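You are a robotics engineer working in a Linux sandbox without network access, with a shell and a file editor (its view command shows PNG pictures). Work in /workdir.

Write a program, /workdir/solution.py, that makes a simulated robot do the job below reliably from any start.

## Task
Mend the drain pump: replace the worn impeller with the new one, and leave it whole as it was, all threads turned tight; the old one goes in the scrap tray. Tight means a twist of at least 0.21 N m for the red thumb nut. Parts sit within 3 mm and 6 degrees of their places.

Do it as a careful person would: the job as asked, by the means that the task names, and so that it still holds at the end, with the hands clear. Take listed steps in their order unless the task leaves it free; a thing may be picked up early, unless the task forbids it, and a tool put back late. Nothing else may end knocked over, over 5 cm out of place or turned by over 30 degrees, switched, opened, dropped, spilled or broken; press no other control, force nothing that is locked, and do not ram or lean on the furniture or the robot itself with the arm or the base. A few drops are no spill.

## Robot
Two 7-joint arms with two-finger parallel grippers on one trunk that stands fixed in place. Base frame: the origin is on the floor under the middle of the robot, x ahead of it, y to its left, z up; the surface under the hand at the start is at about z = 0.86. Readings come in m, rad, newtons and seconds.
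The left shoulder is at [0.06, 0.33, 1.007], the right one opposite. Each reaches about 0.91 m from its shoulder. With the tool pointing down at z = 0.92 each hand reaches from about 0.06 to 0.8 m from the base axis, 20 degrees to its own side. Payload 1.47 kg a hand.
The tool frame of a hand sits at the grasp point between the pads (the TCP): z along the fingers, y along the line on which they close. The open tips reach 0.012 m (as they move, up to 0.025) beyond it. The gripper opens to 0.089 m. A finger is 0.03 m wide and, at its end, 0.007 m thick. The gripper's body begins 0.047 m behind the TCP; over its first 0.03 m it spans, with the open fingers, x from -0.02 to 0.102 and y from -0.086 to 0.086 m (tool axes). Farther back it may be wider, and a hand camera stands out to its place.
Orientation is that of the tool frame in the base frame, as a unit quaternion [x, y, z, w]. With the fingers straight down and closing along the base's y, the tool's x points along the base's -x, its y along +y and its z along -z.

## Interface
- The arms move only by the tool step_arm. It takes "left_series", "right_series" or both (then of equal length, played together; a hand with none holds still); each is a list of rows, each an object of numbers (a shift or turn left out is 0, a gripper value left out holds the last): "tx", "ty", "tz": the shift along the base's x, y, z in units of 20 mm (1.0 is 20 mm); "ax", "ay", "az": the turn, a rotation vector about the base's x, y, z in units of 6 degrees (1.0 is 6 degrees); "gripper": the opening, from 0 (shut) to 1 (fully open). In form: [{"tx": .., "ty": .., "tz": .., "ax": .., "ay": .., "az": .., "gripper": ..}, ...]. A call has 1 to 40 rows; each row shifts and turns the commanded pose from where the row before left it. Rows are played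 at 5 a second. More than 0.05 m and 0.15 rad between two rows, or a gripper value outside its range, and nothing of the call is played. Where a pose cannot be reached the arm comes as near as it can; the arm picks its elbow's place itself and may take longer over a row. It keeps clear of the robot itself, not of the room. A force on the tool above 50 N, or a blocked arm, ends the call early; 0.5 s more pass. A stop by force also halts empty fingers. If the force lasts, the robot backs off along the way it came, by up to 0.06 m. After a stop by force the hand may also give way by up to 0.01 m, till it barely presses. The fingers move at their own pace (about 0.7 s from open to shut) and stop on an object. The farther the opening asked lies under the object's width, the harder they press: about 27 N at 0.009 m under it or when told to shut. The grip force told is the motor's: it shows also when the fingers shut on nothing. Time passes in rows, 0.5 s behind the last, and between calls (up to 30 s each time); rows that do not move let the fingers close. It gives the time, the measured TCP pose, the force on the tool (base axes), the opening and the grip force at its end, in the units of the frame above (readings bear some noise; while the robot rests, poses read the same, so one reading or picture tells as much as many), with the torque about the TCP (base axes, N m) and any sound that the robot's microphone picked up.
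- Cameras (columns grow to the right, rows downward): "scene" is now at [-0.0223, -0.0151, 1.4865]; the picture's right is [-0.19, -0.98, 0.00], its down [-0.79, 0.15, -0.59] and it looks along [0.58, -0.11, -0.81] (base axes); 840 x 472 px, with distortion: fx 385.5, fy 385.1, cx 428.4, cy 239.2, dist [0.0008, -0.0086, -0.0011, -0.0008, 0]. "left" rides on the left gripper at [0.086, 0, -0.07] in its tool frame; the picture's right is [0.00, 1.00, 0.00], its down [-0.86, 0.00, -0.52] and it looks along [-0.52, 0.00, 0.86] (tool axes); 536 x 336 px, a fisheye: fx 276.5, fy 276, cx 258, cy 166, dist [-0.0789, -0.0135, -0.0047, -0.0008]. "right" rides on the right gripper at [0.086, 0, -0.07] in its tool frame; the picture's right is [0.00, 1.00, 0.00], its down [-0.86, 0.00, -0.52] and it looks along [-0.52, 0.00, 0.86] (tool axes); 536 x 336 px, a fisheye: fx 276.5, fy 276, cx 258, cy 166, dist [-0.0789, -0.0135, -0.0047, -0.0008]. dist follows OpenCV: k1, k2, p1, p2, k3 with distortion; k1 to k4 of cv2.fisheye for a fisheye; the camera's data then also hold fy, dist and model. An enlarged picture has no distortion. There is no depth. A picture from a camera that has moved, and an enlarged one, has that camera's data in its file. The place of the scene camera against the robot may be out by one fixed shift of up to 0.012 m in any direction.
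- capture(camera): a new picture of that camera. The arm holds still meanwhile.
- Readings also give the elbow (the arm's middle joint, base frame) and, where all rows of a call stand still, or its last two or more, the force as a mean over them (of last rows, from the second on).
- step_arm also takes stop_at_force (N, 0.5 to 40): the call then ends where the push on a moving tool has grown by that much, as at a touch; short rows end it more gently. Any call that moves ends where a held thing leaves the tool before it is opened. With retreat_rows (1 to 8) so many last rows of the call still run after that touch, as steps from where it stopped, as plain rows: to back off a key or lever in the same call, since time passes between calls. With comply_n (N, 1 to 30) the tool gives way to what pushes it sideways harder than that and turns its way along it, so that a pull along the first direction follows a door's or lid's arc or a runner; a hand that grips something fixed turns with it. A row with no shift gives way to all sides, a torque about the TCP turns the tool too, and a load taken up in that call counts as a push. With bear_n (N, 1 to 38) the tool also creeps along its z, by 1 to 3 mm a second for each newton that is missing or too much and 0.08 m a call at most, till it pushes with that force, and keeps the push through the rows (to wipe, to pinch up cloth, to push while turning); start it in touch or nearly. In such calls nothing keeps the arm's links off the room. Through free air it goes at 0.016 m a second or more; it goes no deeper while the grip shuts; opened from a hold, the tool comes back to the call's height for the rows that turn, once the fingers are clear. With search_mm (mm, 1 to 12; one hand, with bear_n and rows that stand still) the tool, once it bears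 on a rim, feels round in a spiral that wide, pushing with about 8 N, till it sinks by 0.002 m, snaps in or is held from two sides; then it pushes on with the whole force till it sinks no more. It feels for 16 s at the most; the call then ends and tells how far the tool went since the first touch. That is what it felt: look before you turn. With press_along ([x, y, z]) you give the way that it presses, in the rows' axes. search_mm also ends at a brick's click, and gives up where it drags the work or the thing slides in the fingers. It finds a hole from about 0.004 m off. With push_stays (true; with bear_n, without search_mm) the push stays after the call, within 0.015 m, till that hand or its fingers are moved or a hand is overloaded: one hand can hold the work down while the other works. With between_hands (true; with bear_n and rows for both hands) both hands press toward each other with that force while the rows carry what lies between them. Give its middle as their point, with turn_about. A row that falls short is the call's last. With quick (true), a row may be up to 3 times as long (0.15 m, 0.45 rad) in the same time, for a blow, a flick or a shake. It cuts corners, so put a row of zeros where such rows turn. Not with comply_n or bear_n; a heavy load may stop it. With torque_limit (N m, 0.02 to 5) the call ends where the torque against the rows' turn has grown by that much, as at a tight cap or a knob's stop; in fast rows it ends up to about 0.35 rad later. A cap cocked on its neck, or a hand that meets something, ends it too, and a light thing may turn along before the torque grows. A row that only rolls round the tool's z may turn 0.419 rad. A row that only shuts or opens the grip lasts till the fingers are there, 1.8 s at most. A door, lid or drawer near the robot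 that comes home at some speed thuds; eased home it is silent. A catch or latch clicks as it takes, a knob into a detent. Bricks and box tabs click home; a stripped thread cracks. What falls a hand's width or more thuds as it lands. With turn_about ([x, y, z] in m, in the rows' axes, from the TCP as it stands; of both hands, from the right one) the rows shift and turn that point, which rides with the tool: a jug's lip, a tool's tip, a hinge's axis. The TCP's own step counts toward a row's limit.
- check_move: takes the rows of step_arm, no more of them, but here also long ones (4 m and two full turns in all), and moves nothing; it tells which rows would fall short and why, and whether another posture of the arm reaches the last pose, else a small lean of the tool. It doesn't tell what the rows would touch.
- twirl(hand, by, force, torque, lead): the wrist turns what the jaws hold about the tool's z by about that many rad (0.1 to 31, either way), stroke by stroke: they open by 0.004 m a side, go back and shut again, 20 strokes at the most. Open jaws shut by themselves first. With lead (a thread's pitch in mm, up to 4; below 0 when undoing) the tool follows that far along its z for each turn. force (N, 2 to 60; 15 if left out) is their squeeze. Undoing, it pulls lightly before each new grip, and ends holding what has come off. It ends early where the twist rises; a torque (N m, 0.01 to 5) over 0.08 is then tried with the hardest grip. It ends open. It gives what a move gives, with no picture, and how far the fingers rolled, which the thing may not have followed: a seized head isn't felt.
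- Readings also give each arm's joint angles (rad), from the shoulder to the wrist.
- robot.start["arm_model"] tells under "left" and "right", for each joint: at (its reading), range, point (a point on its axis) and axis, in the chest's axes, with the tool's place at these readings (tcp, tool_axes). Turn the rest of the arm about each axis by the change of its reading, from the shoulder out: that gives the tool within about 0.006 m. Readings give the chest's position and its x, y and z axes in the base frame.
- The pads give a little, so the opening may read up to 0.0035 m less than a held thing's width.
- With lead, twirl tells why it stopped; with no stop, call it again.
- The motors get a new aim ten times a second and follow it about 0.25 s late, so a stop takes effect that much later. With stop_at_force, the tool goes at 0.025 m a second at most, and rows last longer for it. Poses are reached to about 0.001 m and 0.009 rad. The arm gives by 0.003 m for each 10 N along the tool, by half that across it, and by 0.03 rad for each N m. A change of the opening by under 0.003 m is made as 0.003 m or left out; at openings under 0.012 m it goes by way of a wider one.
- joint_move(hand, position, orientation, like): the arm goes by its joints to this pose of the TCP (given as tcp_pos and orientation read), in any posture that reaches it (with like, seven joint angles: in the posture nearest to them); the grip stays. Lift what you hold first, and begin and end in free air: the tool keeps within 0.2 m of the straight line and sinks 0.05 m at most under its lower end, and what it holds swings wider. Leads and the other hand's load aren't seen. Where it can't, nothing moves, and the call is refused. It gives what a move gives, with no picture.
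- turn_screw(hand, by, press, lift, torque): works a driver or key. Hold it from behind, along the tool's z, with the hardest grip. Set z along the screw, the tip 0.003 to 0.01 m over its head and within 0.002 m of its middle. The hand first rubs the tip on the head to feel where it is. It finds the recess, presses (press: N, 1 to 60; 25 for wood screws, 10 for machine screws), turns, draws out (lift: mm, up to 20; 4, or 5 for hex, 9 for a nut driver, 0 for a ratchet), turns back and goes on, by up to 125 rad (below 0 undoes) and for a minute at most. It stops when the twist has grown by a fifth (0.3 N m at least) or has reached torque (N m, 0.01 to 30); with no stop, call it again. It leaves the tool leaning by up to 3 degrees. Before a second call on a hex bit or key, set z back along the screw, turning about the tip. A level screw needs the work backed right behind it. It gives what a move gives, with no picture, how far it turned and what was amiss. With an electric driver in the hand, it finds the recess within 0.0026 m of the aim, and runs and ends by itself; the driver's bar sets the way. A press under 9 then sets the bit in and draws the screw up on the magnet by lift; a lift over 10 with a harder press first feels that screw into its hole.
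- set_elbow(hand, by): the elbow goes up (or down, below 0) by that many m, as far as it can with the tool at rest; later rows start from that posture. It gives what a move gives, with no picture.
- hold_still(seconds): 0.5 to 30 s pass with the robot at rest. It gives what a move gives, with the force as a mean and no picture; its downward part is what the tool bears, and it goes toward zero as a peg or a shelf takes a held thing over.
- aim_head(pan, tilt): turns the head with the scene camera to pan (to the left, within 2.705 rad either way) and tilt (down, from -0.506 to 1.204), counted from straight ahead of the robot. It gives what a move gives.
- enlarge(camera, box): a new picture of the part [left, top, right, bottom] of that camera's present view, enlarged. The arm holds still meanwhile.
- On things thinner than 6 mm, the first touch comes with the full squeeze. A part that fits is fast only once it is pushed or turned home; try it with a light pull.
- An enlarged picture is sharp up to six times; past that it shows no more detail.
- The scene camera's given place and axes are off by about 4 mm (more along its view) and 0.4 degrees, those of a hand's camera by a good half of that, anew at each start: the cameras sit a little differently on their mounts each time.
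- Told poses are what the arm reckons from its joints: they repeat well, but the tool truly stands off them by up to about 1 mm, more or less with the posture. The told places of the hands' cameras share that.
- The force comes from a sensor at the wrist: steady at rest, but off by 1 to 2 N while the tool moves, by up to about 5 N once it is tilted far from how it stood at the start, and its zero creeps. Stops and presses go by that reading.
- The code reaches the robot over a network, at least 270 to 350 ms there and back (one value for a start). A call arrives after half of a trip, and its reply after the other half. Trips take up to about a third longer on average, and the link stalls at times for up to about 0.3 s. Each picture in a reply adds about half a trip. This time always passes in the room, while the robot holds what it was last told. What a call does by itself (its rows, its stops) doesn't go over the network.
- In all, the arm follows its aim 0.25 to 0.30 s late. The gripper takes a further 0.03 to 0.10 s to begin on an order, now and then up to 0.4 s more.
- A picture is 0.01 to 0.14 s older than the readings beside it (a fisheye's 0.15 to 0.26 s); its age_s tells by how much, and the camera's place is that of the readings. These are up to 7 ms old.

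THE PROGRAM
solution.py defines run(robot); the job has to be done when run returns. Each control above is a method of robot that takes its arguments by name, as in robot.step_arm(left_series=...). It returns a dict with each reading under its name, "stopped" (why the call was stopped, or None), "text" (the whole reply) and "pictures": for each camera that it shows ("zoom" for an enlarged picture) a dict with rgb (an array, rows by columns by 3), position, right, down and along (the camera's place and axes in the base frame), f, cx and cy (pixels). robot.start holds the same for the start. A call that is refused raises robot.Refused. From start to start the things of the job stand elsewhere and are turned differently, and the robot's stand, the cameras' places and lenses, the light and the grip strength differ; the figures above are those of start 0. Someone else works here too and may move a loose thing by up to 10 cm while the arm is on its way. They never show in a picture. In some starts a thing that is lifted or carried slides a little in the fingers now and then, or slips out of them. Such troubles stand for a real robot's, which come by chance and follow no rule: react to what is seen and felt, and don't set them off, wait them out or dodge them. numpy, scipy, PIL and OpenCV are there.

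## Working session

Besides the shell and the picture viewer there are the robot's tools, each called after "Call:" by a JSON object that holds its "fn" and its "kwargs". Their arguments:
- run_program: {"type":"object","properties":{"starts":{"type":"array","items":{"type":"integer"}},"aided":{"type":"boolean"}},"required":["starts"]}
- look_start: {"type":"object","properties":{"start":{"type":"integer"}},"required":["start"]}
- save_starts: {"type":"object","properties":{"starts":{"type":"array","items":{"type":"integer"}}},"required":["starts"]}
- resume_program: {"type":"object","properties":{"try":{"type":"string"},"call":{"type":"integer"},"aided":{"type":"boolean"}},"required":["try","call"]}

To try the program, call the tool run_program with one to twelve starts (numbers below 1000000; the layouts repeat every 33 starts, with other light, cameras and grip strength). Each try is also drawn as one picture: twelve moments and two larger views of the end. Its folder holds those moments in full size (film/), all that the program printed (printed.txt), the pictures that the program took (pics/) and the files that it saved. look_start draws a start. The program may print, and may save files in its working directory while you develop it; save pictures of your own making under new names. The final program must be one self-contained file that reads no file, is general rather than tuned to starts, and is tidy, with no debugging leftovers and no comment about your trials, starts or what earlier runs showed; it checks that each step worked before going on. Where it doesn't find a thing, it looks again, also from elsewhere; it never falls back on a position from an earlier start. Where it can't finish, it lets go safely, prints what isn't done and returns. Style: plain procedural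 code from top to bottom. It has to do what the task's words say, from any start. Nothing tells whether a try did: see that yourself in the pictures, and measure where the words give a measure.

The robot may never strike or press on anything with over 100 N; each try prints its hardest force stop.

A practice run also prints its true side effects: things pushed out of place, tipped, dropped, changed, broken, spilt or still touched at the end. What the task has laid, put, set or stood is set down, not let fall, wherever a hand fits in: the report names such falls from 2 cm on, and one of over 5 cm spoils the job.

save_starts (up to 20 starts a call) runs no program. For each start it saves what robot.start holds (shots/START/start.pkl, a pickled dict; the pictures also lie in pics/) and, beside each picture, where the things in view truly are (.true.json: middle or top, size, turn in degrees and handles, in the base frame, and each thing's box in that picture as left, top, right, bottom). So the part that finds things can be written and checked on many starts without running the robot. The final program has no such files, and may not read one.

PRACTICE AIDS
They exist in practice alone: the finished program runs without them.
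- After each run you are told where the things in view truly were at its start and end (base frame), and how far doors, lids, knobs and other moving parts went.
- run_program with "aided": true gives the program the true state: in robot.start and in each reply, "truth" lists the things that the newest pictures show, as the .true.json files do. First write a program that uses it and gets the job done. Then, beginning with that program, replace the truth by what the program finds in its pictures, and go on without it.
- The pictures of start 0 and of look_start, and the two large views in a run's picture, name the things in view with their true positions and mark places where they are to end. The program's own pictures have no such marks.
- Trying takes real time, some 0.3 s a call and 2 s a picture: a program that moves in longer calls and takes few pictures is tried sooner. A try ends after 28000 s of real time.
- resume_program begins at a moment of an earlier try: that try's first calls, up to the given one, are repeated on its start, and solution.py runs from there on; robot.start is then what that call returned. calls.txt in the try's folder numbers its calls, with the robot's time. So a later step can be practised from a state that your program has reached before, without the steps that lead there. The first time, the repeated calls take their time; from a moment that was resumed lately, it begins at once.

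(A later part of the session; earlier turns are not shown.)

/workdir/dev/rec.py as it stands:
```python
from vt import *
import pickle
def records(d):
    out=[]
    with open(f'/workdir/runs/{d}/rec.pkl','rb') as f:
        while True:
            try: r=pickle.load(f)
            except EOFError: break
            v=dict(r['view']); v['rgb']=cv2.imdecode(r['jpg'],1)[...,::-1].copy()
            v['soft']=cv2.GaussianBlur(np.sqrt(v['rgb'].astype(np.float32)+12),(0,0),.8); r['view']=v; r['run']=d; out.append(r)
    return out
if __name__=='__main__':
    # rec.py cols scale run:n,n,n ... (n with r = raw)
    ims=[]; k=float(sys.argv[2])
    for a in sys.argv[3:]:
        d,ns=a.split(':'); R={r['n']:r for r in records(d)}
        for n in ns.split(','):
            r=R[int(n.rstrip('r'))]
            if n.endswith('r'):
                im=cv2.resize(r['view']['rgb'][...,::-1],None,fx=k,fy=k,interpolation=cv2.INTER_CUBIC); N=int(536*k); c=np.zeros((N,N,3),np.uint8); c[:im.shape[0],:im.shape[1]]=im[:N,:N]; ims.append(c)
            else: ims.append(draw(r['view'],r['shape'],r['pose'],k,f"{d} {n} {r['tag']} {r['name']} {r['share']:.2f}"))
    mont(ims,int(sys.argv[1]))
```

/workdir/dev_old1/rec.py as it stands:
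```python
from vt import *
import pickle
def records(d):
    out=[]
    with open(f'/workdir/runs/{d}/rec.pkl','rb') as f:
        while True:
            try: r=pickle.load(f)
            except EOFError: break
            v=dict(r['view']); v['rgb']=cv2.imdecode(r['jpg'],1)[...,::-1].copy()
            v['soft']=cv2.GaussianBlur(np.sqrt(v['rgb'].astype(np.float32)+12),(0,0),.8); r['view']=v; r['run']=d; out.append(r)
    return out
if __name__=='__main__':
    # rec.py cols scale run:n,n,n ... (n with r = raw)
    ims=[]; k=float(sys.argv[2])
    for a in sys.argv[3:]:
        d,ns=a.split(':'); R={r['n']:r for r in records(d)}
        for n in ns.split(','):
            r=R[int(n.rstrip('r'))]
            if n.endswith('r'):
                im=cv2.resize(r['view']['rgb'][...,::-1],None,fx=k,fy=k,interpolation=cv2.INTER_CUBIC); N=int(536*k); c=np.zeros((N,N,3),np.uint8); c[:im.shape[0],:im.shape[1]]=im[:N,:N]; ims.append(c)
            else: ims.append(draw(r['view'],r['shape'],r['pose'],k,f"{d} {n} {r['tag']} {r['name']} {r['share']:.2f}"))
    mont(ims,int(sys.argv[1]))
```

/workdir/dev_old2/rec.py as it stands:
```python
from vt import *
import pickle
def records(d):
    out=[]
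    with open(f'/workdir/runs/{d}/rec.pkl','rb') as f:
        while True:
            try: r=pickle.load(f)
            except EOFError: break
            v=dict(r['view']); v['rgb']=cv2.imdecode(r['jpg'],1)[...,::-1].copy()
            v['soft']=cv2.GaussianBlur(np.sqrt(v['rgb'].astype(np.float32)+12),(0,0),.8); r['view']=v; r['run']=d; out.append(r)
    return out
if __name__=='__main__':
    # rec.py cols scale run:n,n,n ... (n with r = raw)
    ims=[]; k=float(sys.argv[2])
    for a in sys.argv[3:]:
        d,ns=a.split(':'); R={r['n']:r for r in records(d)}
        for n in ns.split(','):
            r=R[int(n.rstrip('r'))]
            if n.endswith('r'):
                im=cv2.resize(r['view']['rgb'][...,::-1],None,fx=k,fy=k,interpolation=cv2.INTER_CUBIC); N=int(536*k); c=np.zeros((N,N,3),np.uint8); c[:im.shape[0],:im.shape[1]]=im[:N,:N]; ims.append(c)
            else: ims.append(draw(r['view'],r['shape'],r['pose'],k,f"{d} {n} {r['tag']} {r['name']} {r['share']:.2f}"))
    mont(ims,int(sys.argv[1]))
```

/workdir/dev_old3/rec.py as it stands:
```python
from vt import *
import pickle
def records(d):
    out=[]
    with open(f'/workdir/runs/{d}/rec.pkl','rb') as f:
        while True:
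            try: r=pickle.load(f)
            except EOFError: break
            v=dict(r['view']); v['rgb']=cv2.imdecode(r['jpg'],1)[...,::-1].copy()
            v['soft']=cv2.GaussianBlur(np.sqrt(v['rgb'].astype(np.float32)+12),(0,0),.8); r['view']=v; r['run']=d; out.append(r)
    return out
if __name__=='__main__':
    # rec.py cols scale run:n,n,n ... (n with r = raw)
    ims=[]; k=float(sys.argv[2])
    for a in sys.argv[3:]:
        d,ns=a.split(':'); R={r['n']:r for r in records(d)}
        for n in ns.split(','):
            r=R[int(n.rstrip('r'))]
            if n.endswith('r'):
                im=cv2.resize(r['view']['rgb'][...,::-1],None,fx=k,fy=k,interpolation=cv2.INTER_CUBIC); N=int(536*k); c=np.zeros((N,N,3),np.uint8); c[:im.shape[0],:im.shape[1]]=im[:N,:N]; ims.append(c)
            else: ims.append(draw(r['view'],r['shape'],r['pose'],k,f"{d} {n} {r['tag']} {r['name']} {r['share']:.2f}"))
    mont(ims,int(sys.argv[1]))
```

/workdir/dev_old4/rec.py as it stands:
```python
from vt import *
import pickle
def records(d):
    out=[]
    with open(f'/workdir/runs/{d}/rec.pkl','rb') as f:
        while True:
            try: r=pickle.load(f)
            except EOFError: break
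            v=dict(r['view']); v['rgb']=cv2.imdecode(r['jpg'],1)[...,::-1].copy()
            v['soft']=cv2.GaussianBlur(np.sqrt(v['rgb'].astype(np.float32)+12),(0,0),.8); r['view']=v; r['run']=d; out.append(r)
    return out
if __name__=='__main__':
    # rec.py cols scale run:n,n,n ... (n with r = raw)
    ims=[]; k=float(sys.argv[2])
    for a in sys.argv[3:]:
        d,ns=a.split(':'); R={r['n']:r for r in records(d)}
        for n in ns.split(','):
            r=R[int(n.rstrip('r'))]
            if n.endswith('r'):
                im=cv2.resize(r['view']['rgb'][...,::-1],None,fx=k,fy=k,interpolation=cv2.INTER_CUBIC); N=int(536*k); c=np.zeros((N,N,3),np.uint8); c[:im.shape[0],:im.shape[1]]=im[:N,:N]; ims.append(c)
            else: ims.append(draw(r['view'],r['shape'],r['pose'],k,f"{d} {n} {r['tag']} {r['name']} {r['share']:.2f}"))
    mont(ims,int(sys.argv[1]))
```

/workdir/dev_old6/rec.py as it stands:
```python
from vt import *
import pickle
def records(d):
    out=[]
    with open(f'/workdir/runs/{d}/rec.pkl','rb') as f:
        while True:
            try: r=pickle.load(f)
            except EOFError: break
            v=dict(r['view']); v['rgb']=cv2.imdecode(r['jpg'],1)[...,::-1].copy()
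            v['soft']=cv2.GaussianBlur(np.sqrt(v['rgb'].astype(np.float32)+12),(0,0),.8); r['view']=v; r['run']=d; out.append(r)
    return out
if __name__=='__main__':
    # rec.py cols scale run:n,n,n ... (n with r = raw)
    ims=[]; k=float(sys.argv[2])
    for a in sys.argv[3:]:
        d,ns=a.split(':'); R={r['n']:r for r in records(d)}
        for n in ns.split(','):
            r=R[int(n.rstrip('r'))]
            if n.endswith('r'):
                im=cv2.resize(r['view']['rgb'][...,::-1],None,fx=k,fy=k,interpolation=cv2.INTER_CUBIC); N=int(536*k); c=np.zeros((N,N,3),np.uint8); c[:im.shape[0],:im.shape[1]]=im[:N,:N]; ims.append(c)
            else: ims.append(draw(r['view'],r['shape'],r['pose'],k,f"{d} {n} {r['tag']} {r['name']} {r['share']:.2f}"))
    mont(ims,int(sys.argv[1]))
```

```bash
cd /workdir; grep -n "share=\|TROUBLE\|lowered\|height" runs/038_start267/log.txt | sed -n '/TROUBLE/,$p' | head -24 | cut -c1-200; grep -n "share=\|TROUBLE" runs/038_start284/log.txt | sed -n '/TROUBLE/,$p' | head -16 | cut -c1-200;  grep -n "share=\|TROUBLE" runs/030_start157/log.txt | sed -n '/TROUBLE/,$p' | head -16 | cut -c1-200; cat dev/vt.py
```

```text
339:!!!!! TROUBLE put back the cover the fingers met something on their way down ['put_in:1318', 'fetch:1226', 'pick_up:1174', 'reach_down:1149']
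343:  <45> glance cover share=0.37 at=[536.2, -214.6, 859.4] yaw=-58.0 tilt=0.0 err=[-0.7, 0.8, -0.6] dyaw=5.0 truetilt=0
345:  <46> scan cover share=0.98 at=[536.9, -217.6, 859.3] yaw=-63.1 tilt=0.0 err=[-0.5, -1.4, -0.7] dyaw=-0.1 truetilt=0
347:  <47> glance cover share=0.95 at=[536.9, -217.4, 859.8] yaw=-63.1 tilt=0.1 err=[-0.5, -1.2, -0.2] dyaw=-0.1 truetilt=0
350:  <48> glance cover share=0.88 at=[537.0, -217.6, 859.8] yaw=-63.0 tilt=0.0 err=[-0.3, -1.4, -0.2] dyaw=0.0 truetilt=0
356:!!!!! TROUBLE put back the cover the cover slipped out of the fingers ['put_in:1319', 'lower_into_pump:1285', 'find:1038', 'travel:621', 'go:599', 'check_hold:587']
362:  <49> fallen cover share=0.97 at=[542.4, -221.6, 859.1] yaw=-44.8 tilt=0.3 err=[-0.1, -0.9, -0.9] dyaw=-0.8 truetilt=0
363:  <50> fallen cover share=0.97 at=[542.4, -221.6, 859.1] yaw=-44.8 tilt=0.3 err=[-0.1, -0.9, -0.9] dyaw=-0.8 truetilt=0
364:  <51> fallen cover share=0.97 at=[542.4, -221.6, 859.1] yaw=-44.8 tilt=0.3 err=[-0.1, -0.9, -0.9] dyaw=-0.8 truetilt=0
373:  <52> glance pump share=0.68 at=[391.8, -144.1, 859.7] yaw=-97.9 tilt=0.2 err=[0.1, -1.2, -0.3] dyaw=0.1 truetilt=0
374:  <53> hold cover share=0.75 at=[363.1, -140.7, 1028.9] yaw=-102.8 tilt=0.4 err=[0.8, -1.1, 0.8] dyaw=-0.8 truetilt=1
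375:  <54> slid cover share=0.86 at=[363.3, -140.5, 1028.0] yaw=-102.4 tilt=1.1 err=[0.4, -1.0, -0.2] dyaw=-0.4 truetilt=1
382:lowered cover 0 -0.8
389:  <55> glance pump share=0.70 at=[391.8, -144.0, 859.1] yaw=-97.8 tilt=0.3 err=[0.1, -0.9, -0.9] dyaw=0.2 truetilt=0
390:  <56> inspect cover share=0.80 at=[392.4, -143.9, 937.3] yaw=-97.8 tilt=0.2 err=[0.2, -1.4, -0.7] dyaw=0.2 truetilt=0
391:height cover -0.7
394:  <57> glance first nut share=0.96 at=[522.5, -84.8, 860.2] yaw=-93.1 tilt=0.0 err=[-0.5, -1.8, 0.2] dyaw=86.9 truetilt=0
397:  <58> glance first nut share=0.96 at=[523.3, -84.9, 860.3] yaw=-93.1 tilt=0.0 err=[0.3, -1.9, 0.3] dyaw=86.9 truetilt=0
403:  <59> glance pump share=0.78 at=[392.1, -143.9, 859.0] yaw=-97.4 tilt=0.3 err=[0.4, -1.1, -1.0] dyaw=0.6 truetilt=0
404:  <60> hold first nut share=1.00 at=[394.2, -120.6, 1063.3] yaw=-40.7 tilt=0.2 err=[0.2, -0.5, 0.3] dyaw=87.3 truetilt=0
407:lowered first nut 0 5.9
464:  <61> glance pump share=0.78 at=[391.7, -143.9, 859.4] yaw=-97.2 tilt=0.1 err=[-0.1, -0.8, -0.6] dyaw=-0.2 truetilt=0
465:  <62> inspect first nut share=0.88 at=[398.6, -91.3, 987.0] yaw=-97.2 tilt=0.2 err=[-0.3, -1.3, -0.0] dyaw=-44.2 truetilt=0
466:height first nut -0.1
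374:!!!!! TROUBLE screw on the first nut the first nut slipped out of the fingers ['screw_on:1404', 'lower_into_pump:1285', 'find:1038', 'travel:621', 'go:599', 'check_hold:587']
380:  <51> fallen first nut share=0.33 at=[442.0, -23.0, 1020.2] yaw=-49.8 tilt=25.4 err=[-76.3, -58.4, 153.4] dyaw=6.2 truetilt=90
381:  <52> fallen first nut share=0.33 at=[442.0, -23.0, 1020.2] yaw=-49.8 tilt=25.4 err=[-76.3, -58.4, 153.4] dyaw=6.2 truetilt=90
382:  <53> fallen first nut share=0.33 at=[442.0, -23.0, 1020.2] yaw=-49.8 tilt=25.4 err=[-76.3, -58.4, 153.4] dyaw=6.2 truetilt=90
386:  <54> fallen first nut share=0.34 at=[513.0, -175.7, 871.6] yaw=-52.6 tilt=19.2 err=[-16.5, 11.5, 11.2] dyaw=144.4 truetilt=0
387:  <55> fallen first nut share=0.34 at=[513.0, -175.7, 871.6] yaw=-52.6 tilt=19.2 err=[-16.5, 11.5, 11.2] dyaw=144.4 truetilt=0
388:  <56> fallen first nut share=0.34 at=[513.0, -175.7, 871.6] yaw=-52.6 tilt=19.2 err=[-16.5, 11.5, 11.2] dyaw=144.4 truetilt=0
390:  <57> scan first nut share=0.55 at=[413.6, -119.6, 859.9] yaw=-51.6 tilt=0.0 err=[-118.4, 68.4, -0.1] dyaw=145.4 truetilt=0
392:  <58> scan first nut share=0.50 at=[517.8, 29.4, 862.6] yaw=-51.6 tilt=0.0 err=[-0.2, -2.6, -3.4] dyaw=4.4 truetilt=90
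394:  <59> scan first nut share=0.61 at=[520.1, 28.2, 859.9] yaw=-51.6 tilt=0.0 err=[2.1, -3.8, -6.1] dyaw=4.4 truetilt=90
396:  <60> scan first nut share=0.40 at=[520.8, 31.8, 858.5] yaw=-51.6 tilt=0.0 err=[2.8, -0.2, -7.5] dyaw=4.4 truetilt=90
398:  <61> scan first nut share=0.47 at=[412.7, -121.8, 859.4] yaw=-51.6 tilt=0.0 err=[-119.3, 66.2, -0.6] dyaw=145.4 truetilt=0
401:  <62> scan first nut share=0.55 at=[524.6, 32.6, 859.1] yaw=-51.6 tilt=0.0 err=[6.6, 0.6, -6.9] dyaw=4.4 truetilt=90
404:  <63> glance first nut share=0.55 at=[511.8, 30.9, 860.2] yaw=-51.6 tilt=0.0 err=[-6.2, -1.1, -5.8] dyaw=4.4 truetilt=90
406:  <64> scan first nut share=0.55 at=[520.1, 28.6, 860.6] yaw=-51.6 tilt=0.0 err=[2.1, -3.4, -5.4] dyaw=4.4 truetilt=90
408:  <65> scan first nut share=0.49 at=[522.6, 28.1, 859.0] yaw=-51.6 tilt=0.0 err=[4.6, -3.9, -7.0] dyaw=4.4 truetilt=90
272:!!!!! TROUBLE put the worn impeller in the tray the worn impeller slipped out of the fingers ['scrap_worn:1483', 'find:1026', 'travel:617', 'go:595', 'check_hold:583']
278:  <27> fallen worn impeller share=0.36 at=[363.6, 171.9, 858.8] yaw=157.6 tilt=23.7 err=[-79.7, 145.9, -2.3] dyaw=-93.4 truetilt=0
279:  <28> fallen worn impeller share=0.36 at=[363.6, 171.9, 858.8] yaw=157.6 tilt=23.7 err=[-79.7, 145.9, -2.3] dyaw=-93.4 truetilt=0
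280:  <29> fallen worn impeller share=0.36 at=[363.6, 171.9, 858.8] yaw=157.6 tilt=23.7 err=[-79.7, 145.9, -2.3] dyaw=-93.4 truetilt=0
282:  <30> scan worn impeller share=0.89 at=[438.4, 24.8, 861.8] yaw=159.9 tilt=0.0 err=[0.4, -1.2, 1.8] dyaw=-91.1 truetilt=0
284:  <31> glance worn impeller share=0.90 at=[437.3, 24.9, 860.1] yaw=159.9 tilt=0.0 err=[-0.7, -1.1, 0.1] dyaw=-91.1 truetilt=0
287:  <32> glance worn impeller share=0.94 at=[437.6, 25.1, 860.6] yaw=159.9 tilt=0.0 err=[-0.4, -0.9, 0.6] dyaw=-91.1 truetilt=0
293:  <33> glance tray share=0.86 at=[434.9, 158.3, 859.9] yaw=-90.2 tilt=0.0 err=[-0.1, -1.7, -0.1] dyaw=-0.2 truetilt=0
296:  <34> hold worn impeller share=0.88 at=[434.8, 158.0, 904.6] yaw=-169.7 tilt=0.4 err=[-0.3, -1.0, 0.6] dyaw=-91.7 truetilt=0
303:  <35> glance tray share=0.86 at=[434.7, 158.5, 860.0] yaw=-90.1 tilt=0.1 err=[-0.3, -1.5, -0.0] dyaw=-0.1 truetilt=0
305:  <36> glance worn impeller share=0.98 at=[435.1, 158.1, 864.7] yaw=-169.8 tilt=0.0 err=[-0.9, -1.9, 0.7] dyaw=-91.8 truetilt=0
311:  <37> glance new impeller share=0.98 at=[294.9, 155.1, 863.7] yaw=-76.1 tilt=0.0 err=[-0.1, 0.1, -0.3] dyaw=-0.1 truetilt=0
314:  <38> glance new impeller share=0.76 at=[294.5, 154.7, 863.6] yaw=-76.1 tilt=0.0 err=[-0.5, -0.3, -0.4] dyaw=-0.1 truetilt=0
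320:  <39> glance pump share=0.86 at=[320.8, -66.3, 859.9] yaw=-74.7 tilt=0.0 err=[-0.2, 0.7, -0.1] dyaw=0.3 truetilt=0
321:  <40> hold new impeller share=0.88 at=[308.9, -93.3, 1053.2] yaw=-76.8 tilt=0.4 err=[-0.1, -0.4, 0.2] dyaw=-1.8 truetilt=1
337:  <41> glance pump share=0.82 at=[320.9, -66.9, 859.7] yaw=-74.6 tilt=0.0 err=[-0.1, 0.1, -0.3] dyaw=0.4 truetilt=0
import json,glob,sys
for f in ('p1_geo','p2_models','p3_fit','p4_search','p5_motion','p6_space','p7_look','p8_job'): exec(open(f'/workdir/dev/{f}.py').read())
cal4=np.load('/workdir/tmp/cal4.npy')[:6]
CAM=np.eye(4); CAM[:3,3]=[.086,0,-.07]; a_=math.atan2(.516,.857); CAM[:3,:3]=np.array([[0,1,0],[-math.cos(a_),0,-math.sin(a_)],[-math.sin(a_),0,math.cos(a_)]]).T
def load(path,cal=None,gap=.089):
    p=json.load(open(path+'.json')); p['rgb']=cv2.imread(path+'.png')[...,::-1].copy()
    v=make_view(p); v['tool']=v['told']@np.linalg.inv(CAM)
    if cal is not None: v['pose']=moved(v['told'],cal)
    v['blockers']=[(fingers(gap),v['tool'])]; v['name']=path[-30:]
    return v
def pic(f,gap=.089):
    r,n=f.split('/'); return load(glob.glob(f'/workdir/runs/{r}_start*/pics/{n}_*.png')[0][:-4],cal4,gap)
def draw(v,shape,pose,k=1.5,txt=''):
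    im=cv2.resize(v['rgb'][...,::-1],None,fx=k,fy=k,interpolation=cv2.INTER_CUBIC)
    e=find_edges(v,shape,pose,.0006)
    if e is not None:
        m=misfit(e,pose); uv=project(v,apply(pose,e['points']))
        for q,r,w in zip(uv,m,e['weight']):
            cv2.circle(im,tuple(int(x) for x in np.round(((q+.5)*k-.5)*16)),20,(0,200,0) if abs(r)<.45 and w>.2 else (255,0,255),-1,cv2.LINE_AA,4)
    cv2.putText(im,txt,(3,16),0,.55,(255,255,0),2)
    n=int(536*k); c=np.zeros((n,n,3),np.uint8); c[:im.shape[0],:im.shape[1]]=im[:n,:n]; return c
def mont(ims,cols,out='/workdir/tmp/a.png'):
    ims=list(ims)
    while len(ims)%cols: ims.append(np.zeros_like(ims[0]))
    cv2.imwrite(out,np.vstack([np.hstack(ims[i:i+cols]) for i in range(0,len(ims),cols)]))
def record(*a): print('  rec',a[1],a[2],round(a[-1],2),np.round(a[-2][:3,3],4), 'yaw',round(math.degrees(yaw_of(a[-2]))),'tilt',round(math.degrees(tilt_of(a[-2])),1))
def log(*a): print(*a)
```

```bash
cd /workdir; grep -n "share=\|TROUBLE\|lowered\|height" runs/038_start267/log.txt | sed -n '/second nut slipped/,$p' | head -16 | cut -c1-200; grep -n "share=\|TROUBLE" runs/030_start157/log.txt | sed -n '/strainer slipped/,$p' | head -16 | cut -c1-200; grep -l "truetilt=\(1[0-9][0-9]\|[3-9][0-9]\)$" runs/*/log.txt | while read f; do echo $f $(grep "truetilt=\(1[0-9][0-9]\|[3-9][0-9]\)$" $f | sed 's/.*> \([a-z]*\) \(.*\) share.*truetilt=/\2 /' | sort | uniq -c | tr '\n' ';'); done
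```

```text
479:!!!!! TROUBLE screw on the second nut the second nut slipped out of the fingers ['screw_on:1404', 'lower_into_pump:1285', 'find:1038', 'travel:621', 'go:599', 'check_hold:587']
485:  <65> fallen second nut share=0.76 at=[486.5, 31.9, 854.8] yaw=-115.0 tilt=0.6 err=[0.5, -1.0, -5.2] dyaw=48.0 truetilt=180
486:  <66> fallen second nut share=0.76 at=[486.5, 31.9, 854.8] yaw=-115.0 tilt=0.6 err=[0.5, -1.0, -5.2] dyaw=48.0 truetilt=180
487:  <67> fallen second nut share=0.76 at=[486.5, 31.9, 854.8] yaw=-115.0 tilt=0.6 err=[0.5, -1.0, -5.2] dyaw=48.0 truetilt=180
500:  <68> glance pump share=0.88 at=[392.0, -143.2, 859.8] yaw=-98.1 tilt=0.2 err=[0.2, -0.3, -0.2] dyaw=-1.1 truetilt=0
501:  <69> hold second nut share=0.91 at=[381.6, -224.9, 1059.6] yaw=-49.0 tilt=0.1 err=[-0.4, -0.9, -4.4] dyaw=49.0 truetilt=180
508:lowered second nut 0 0.9
561:  <70> glance pump share=0.64 at=[391.7, -143.5, 859.5] yaw=-96.8 tilt=0.2 err=[-0.1, -0.5, -0.5] dyaw=1.2 truetilt=0
562:  <71> inspect second nut share=0.80 at=[385.2, -196.3, 983.2] yaw=-96.8 tilt=0.1 err=[0.1, -1.3, -3.8] dyaw=-73.8 truetilt=180
563:height second nut -3.7
566:  <72> glance pump share=0.66 at=[391.7, -143.3, 859.7] yaw=-96.8 tilt=0.2 err=[-0.1, -0.3, -0.3] dyaw=1.2 truetilt=0
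567:  <73> inspect second nut share=0.79 at=[385.1, -196.0, 983.7] yaw=-96.8 tilt=0.1 err=[0.1, -1.0, -3.3] dyaw=-73.8 truetilt=180
568:height second nut -3.3
599:  <74> glance pump share=0.70 at=[391.8, -143.8, 859.6] yaw=-97.1 tilt=0.1 err=[-0.0, -0.8, -0.4] dyaw=0.9 truetilt=0
600:  <75> inspect first nut share=0.85 at=[398.5, -91.3, 986.8] yaw=-97.1 tilt=0.2 err=[-0.5, -1.3, -0.2] dyaw=-44.1 truetilt=0
601:height first nut -0.3
367:!!!!! TROUBLE put back the strainer the strainer slipped out of the fingers ['put_in:1307', 'lower_into_pump:1273', 'find:1026', 'travel:617', 'go:595', 'check_hold:583']
373:  <49> fallen strainer share=0.00 at=[0.0, 0.0, 0.0] yaw=0.0 tilt=0.0 err=[-553.0, 138.0, -860.0] dyaw=171.0 truetilt=150
374:  <50> fallen strainer share=0.00 at=[0.0, 0.0, 0.0] yaw=0.0 tilt=0.0 err=[-553.0, 138.0, -860.0] dyaw=171.0 truetilt=150
375:  <51> fallen strainer share=0.00 at=[0.0, 0.0, 0.0] yaw=0.0 tilt=0.0 err=[-553.0, 138.0, -860.0] dyaw=171.0 truetilt=150
379:  <52> fallen strainer share=0.00 at=[0.0, 0.0, 0.0] yaw=0.0 tilt=0.0 err=[-553.0, 138.0, -860.0] dyaw=171.0 truetilt=150
380:  <53> fallen strainer share=0.00 at=[0.0, 0.0, 0.0] yaw=0.0 tilt=0.0 err=[-553.0, 138.0, -860.0] dyaw=171.0 truetilt=150
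381:  <54> fallen strainer share=0.00 at=[0.0, 0.0, 0.0] yaw=0.0 tilt=0.0 err=[-553.0, 138.0, -860.0] dyaw=171.0 truetilt=150
383:  <55> scan strainer share=0.33 at=[329.4, -80.3, 858.3] yaw=-78.4 tilt=0.0 err=[-223.6, 57.7, -1.7] dyaw=92.6 truetilt=150
385:  <56> scan strainer share=0.51 at=[533.0, -125.4, 857.9] yaw=-78.4 tilt=0.0 err=[-20.0, 12.6, -2.1] dyaw=92.6 truetilt=150
387:  <57> scan strainer share=0.30 at=[330.0, -81.4, 860.4] yaw=-78.4 tilt=0.0 err=[-223.0, 56.6, 0.4] dyaw=92.6 truetilt=150
389:  <58> scan strainer share=0.48 at=[532.9, -128.7, 860.5] yaw=-78.4 tilt=0.0 err=[-20.1, 9.3, 0.5] dyaw=92.6 truetilt=150
391:  <59> scan strainer share=0.36 at=[328.1, -76.5, 859.7] yaw=-78.4 tilt=0.0 err=[-224.9, 61.5, -0.3] dyaw=92.6 truetilt=150
394:  <60> scan strainer share=0.67 at=[554.1, -132.6, 860.0] yaw=-78.4 tilt=0.0 err=[1.1, 5.4, 0.0] dyaw=92.6 truetilt=150
397:  <61> glance strainer share=0.37 at=[548.5, -130.3, 859.8] yaw=-78.4 tilt=0.0 err=[-4.5, 7.7, -0.2] dyaw=92.6 truetilt=150
399:  <62> scan strainer share=0.65 at=[557.8, -128.3, 858.2] yaw=-78.4 tilt=0.0 err=[4.8, 9.7, -1.8] dyaw=92.6 truetilt=150
401:  <63> glance strainer share=0.42 at=[562.1, -135.4, 859.1] yaw=-78.4 tilt=0.0 err=[9.1, 2.6, -0.9] dyaw=92.6 truetilt=150
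runs/027_start67/log.txt 1 new impeller 30; 2 new impeller 31; 1 new impeller 34; 6 new impeller 35; 4 new impeller 36; 4 new impeller 38; 1 new impeller 39; 2 new impeller 41; 1 new impeller 42; 7 new impeller 43; 11 new impeller 44; 4 new impeller 46; 1 new impeller 47; 3 new impeller 48; 1 new impeller 49; 6 new impeller 50; 4 new impeller 51; 3 new impeller 52; 2 new impeller 54; 1 new impeller 56; 2 new impeller 57;
runs/027_start74/log.txt 3 new impeller 31; 3 new impeller 33; 4 new impeller 53; 2 new impeller 55; 7 new impeller 58;
runs/027_start81/log.txt 2 new impeller 38; 1 new impeller 41;
runs/029_start125/log.txt 3 first nut 90;
runs/029_start129/log.txt 1 second nut 179; 14 second nut 180;
runs/029_start132/log.txt 1 second nut 180;
runs/029_start146/log.txt 8 first nut 180;
runs/030_start134/log.txt 3 second nut 90;
runs/030_start148/log.txt 12 first nut 180; 22 second nut 180;
runs/030_start153/log.txt 16 first nut 180;
runs/030_start157/log.txt 60 strainer 150;
runs/030_start180/log.txt 15 first nut 180;
runs/030_start193/log.txt 63 second nut 90;
runs/038_start267/log.txt 8 second nut 180;
runs/038_start284/log.txt 214 first nut 90;
```

```bash
cd /workdir/dev; python rec.py 3 1 038_start267:65r,66r,67r 038_start284:63r,70r 030_start157:61r
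```

```text
(no output)
```

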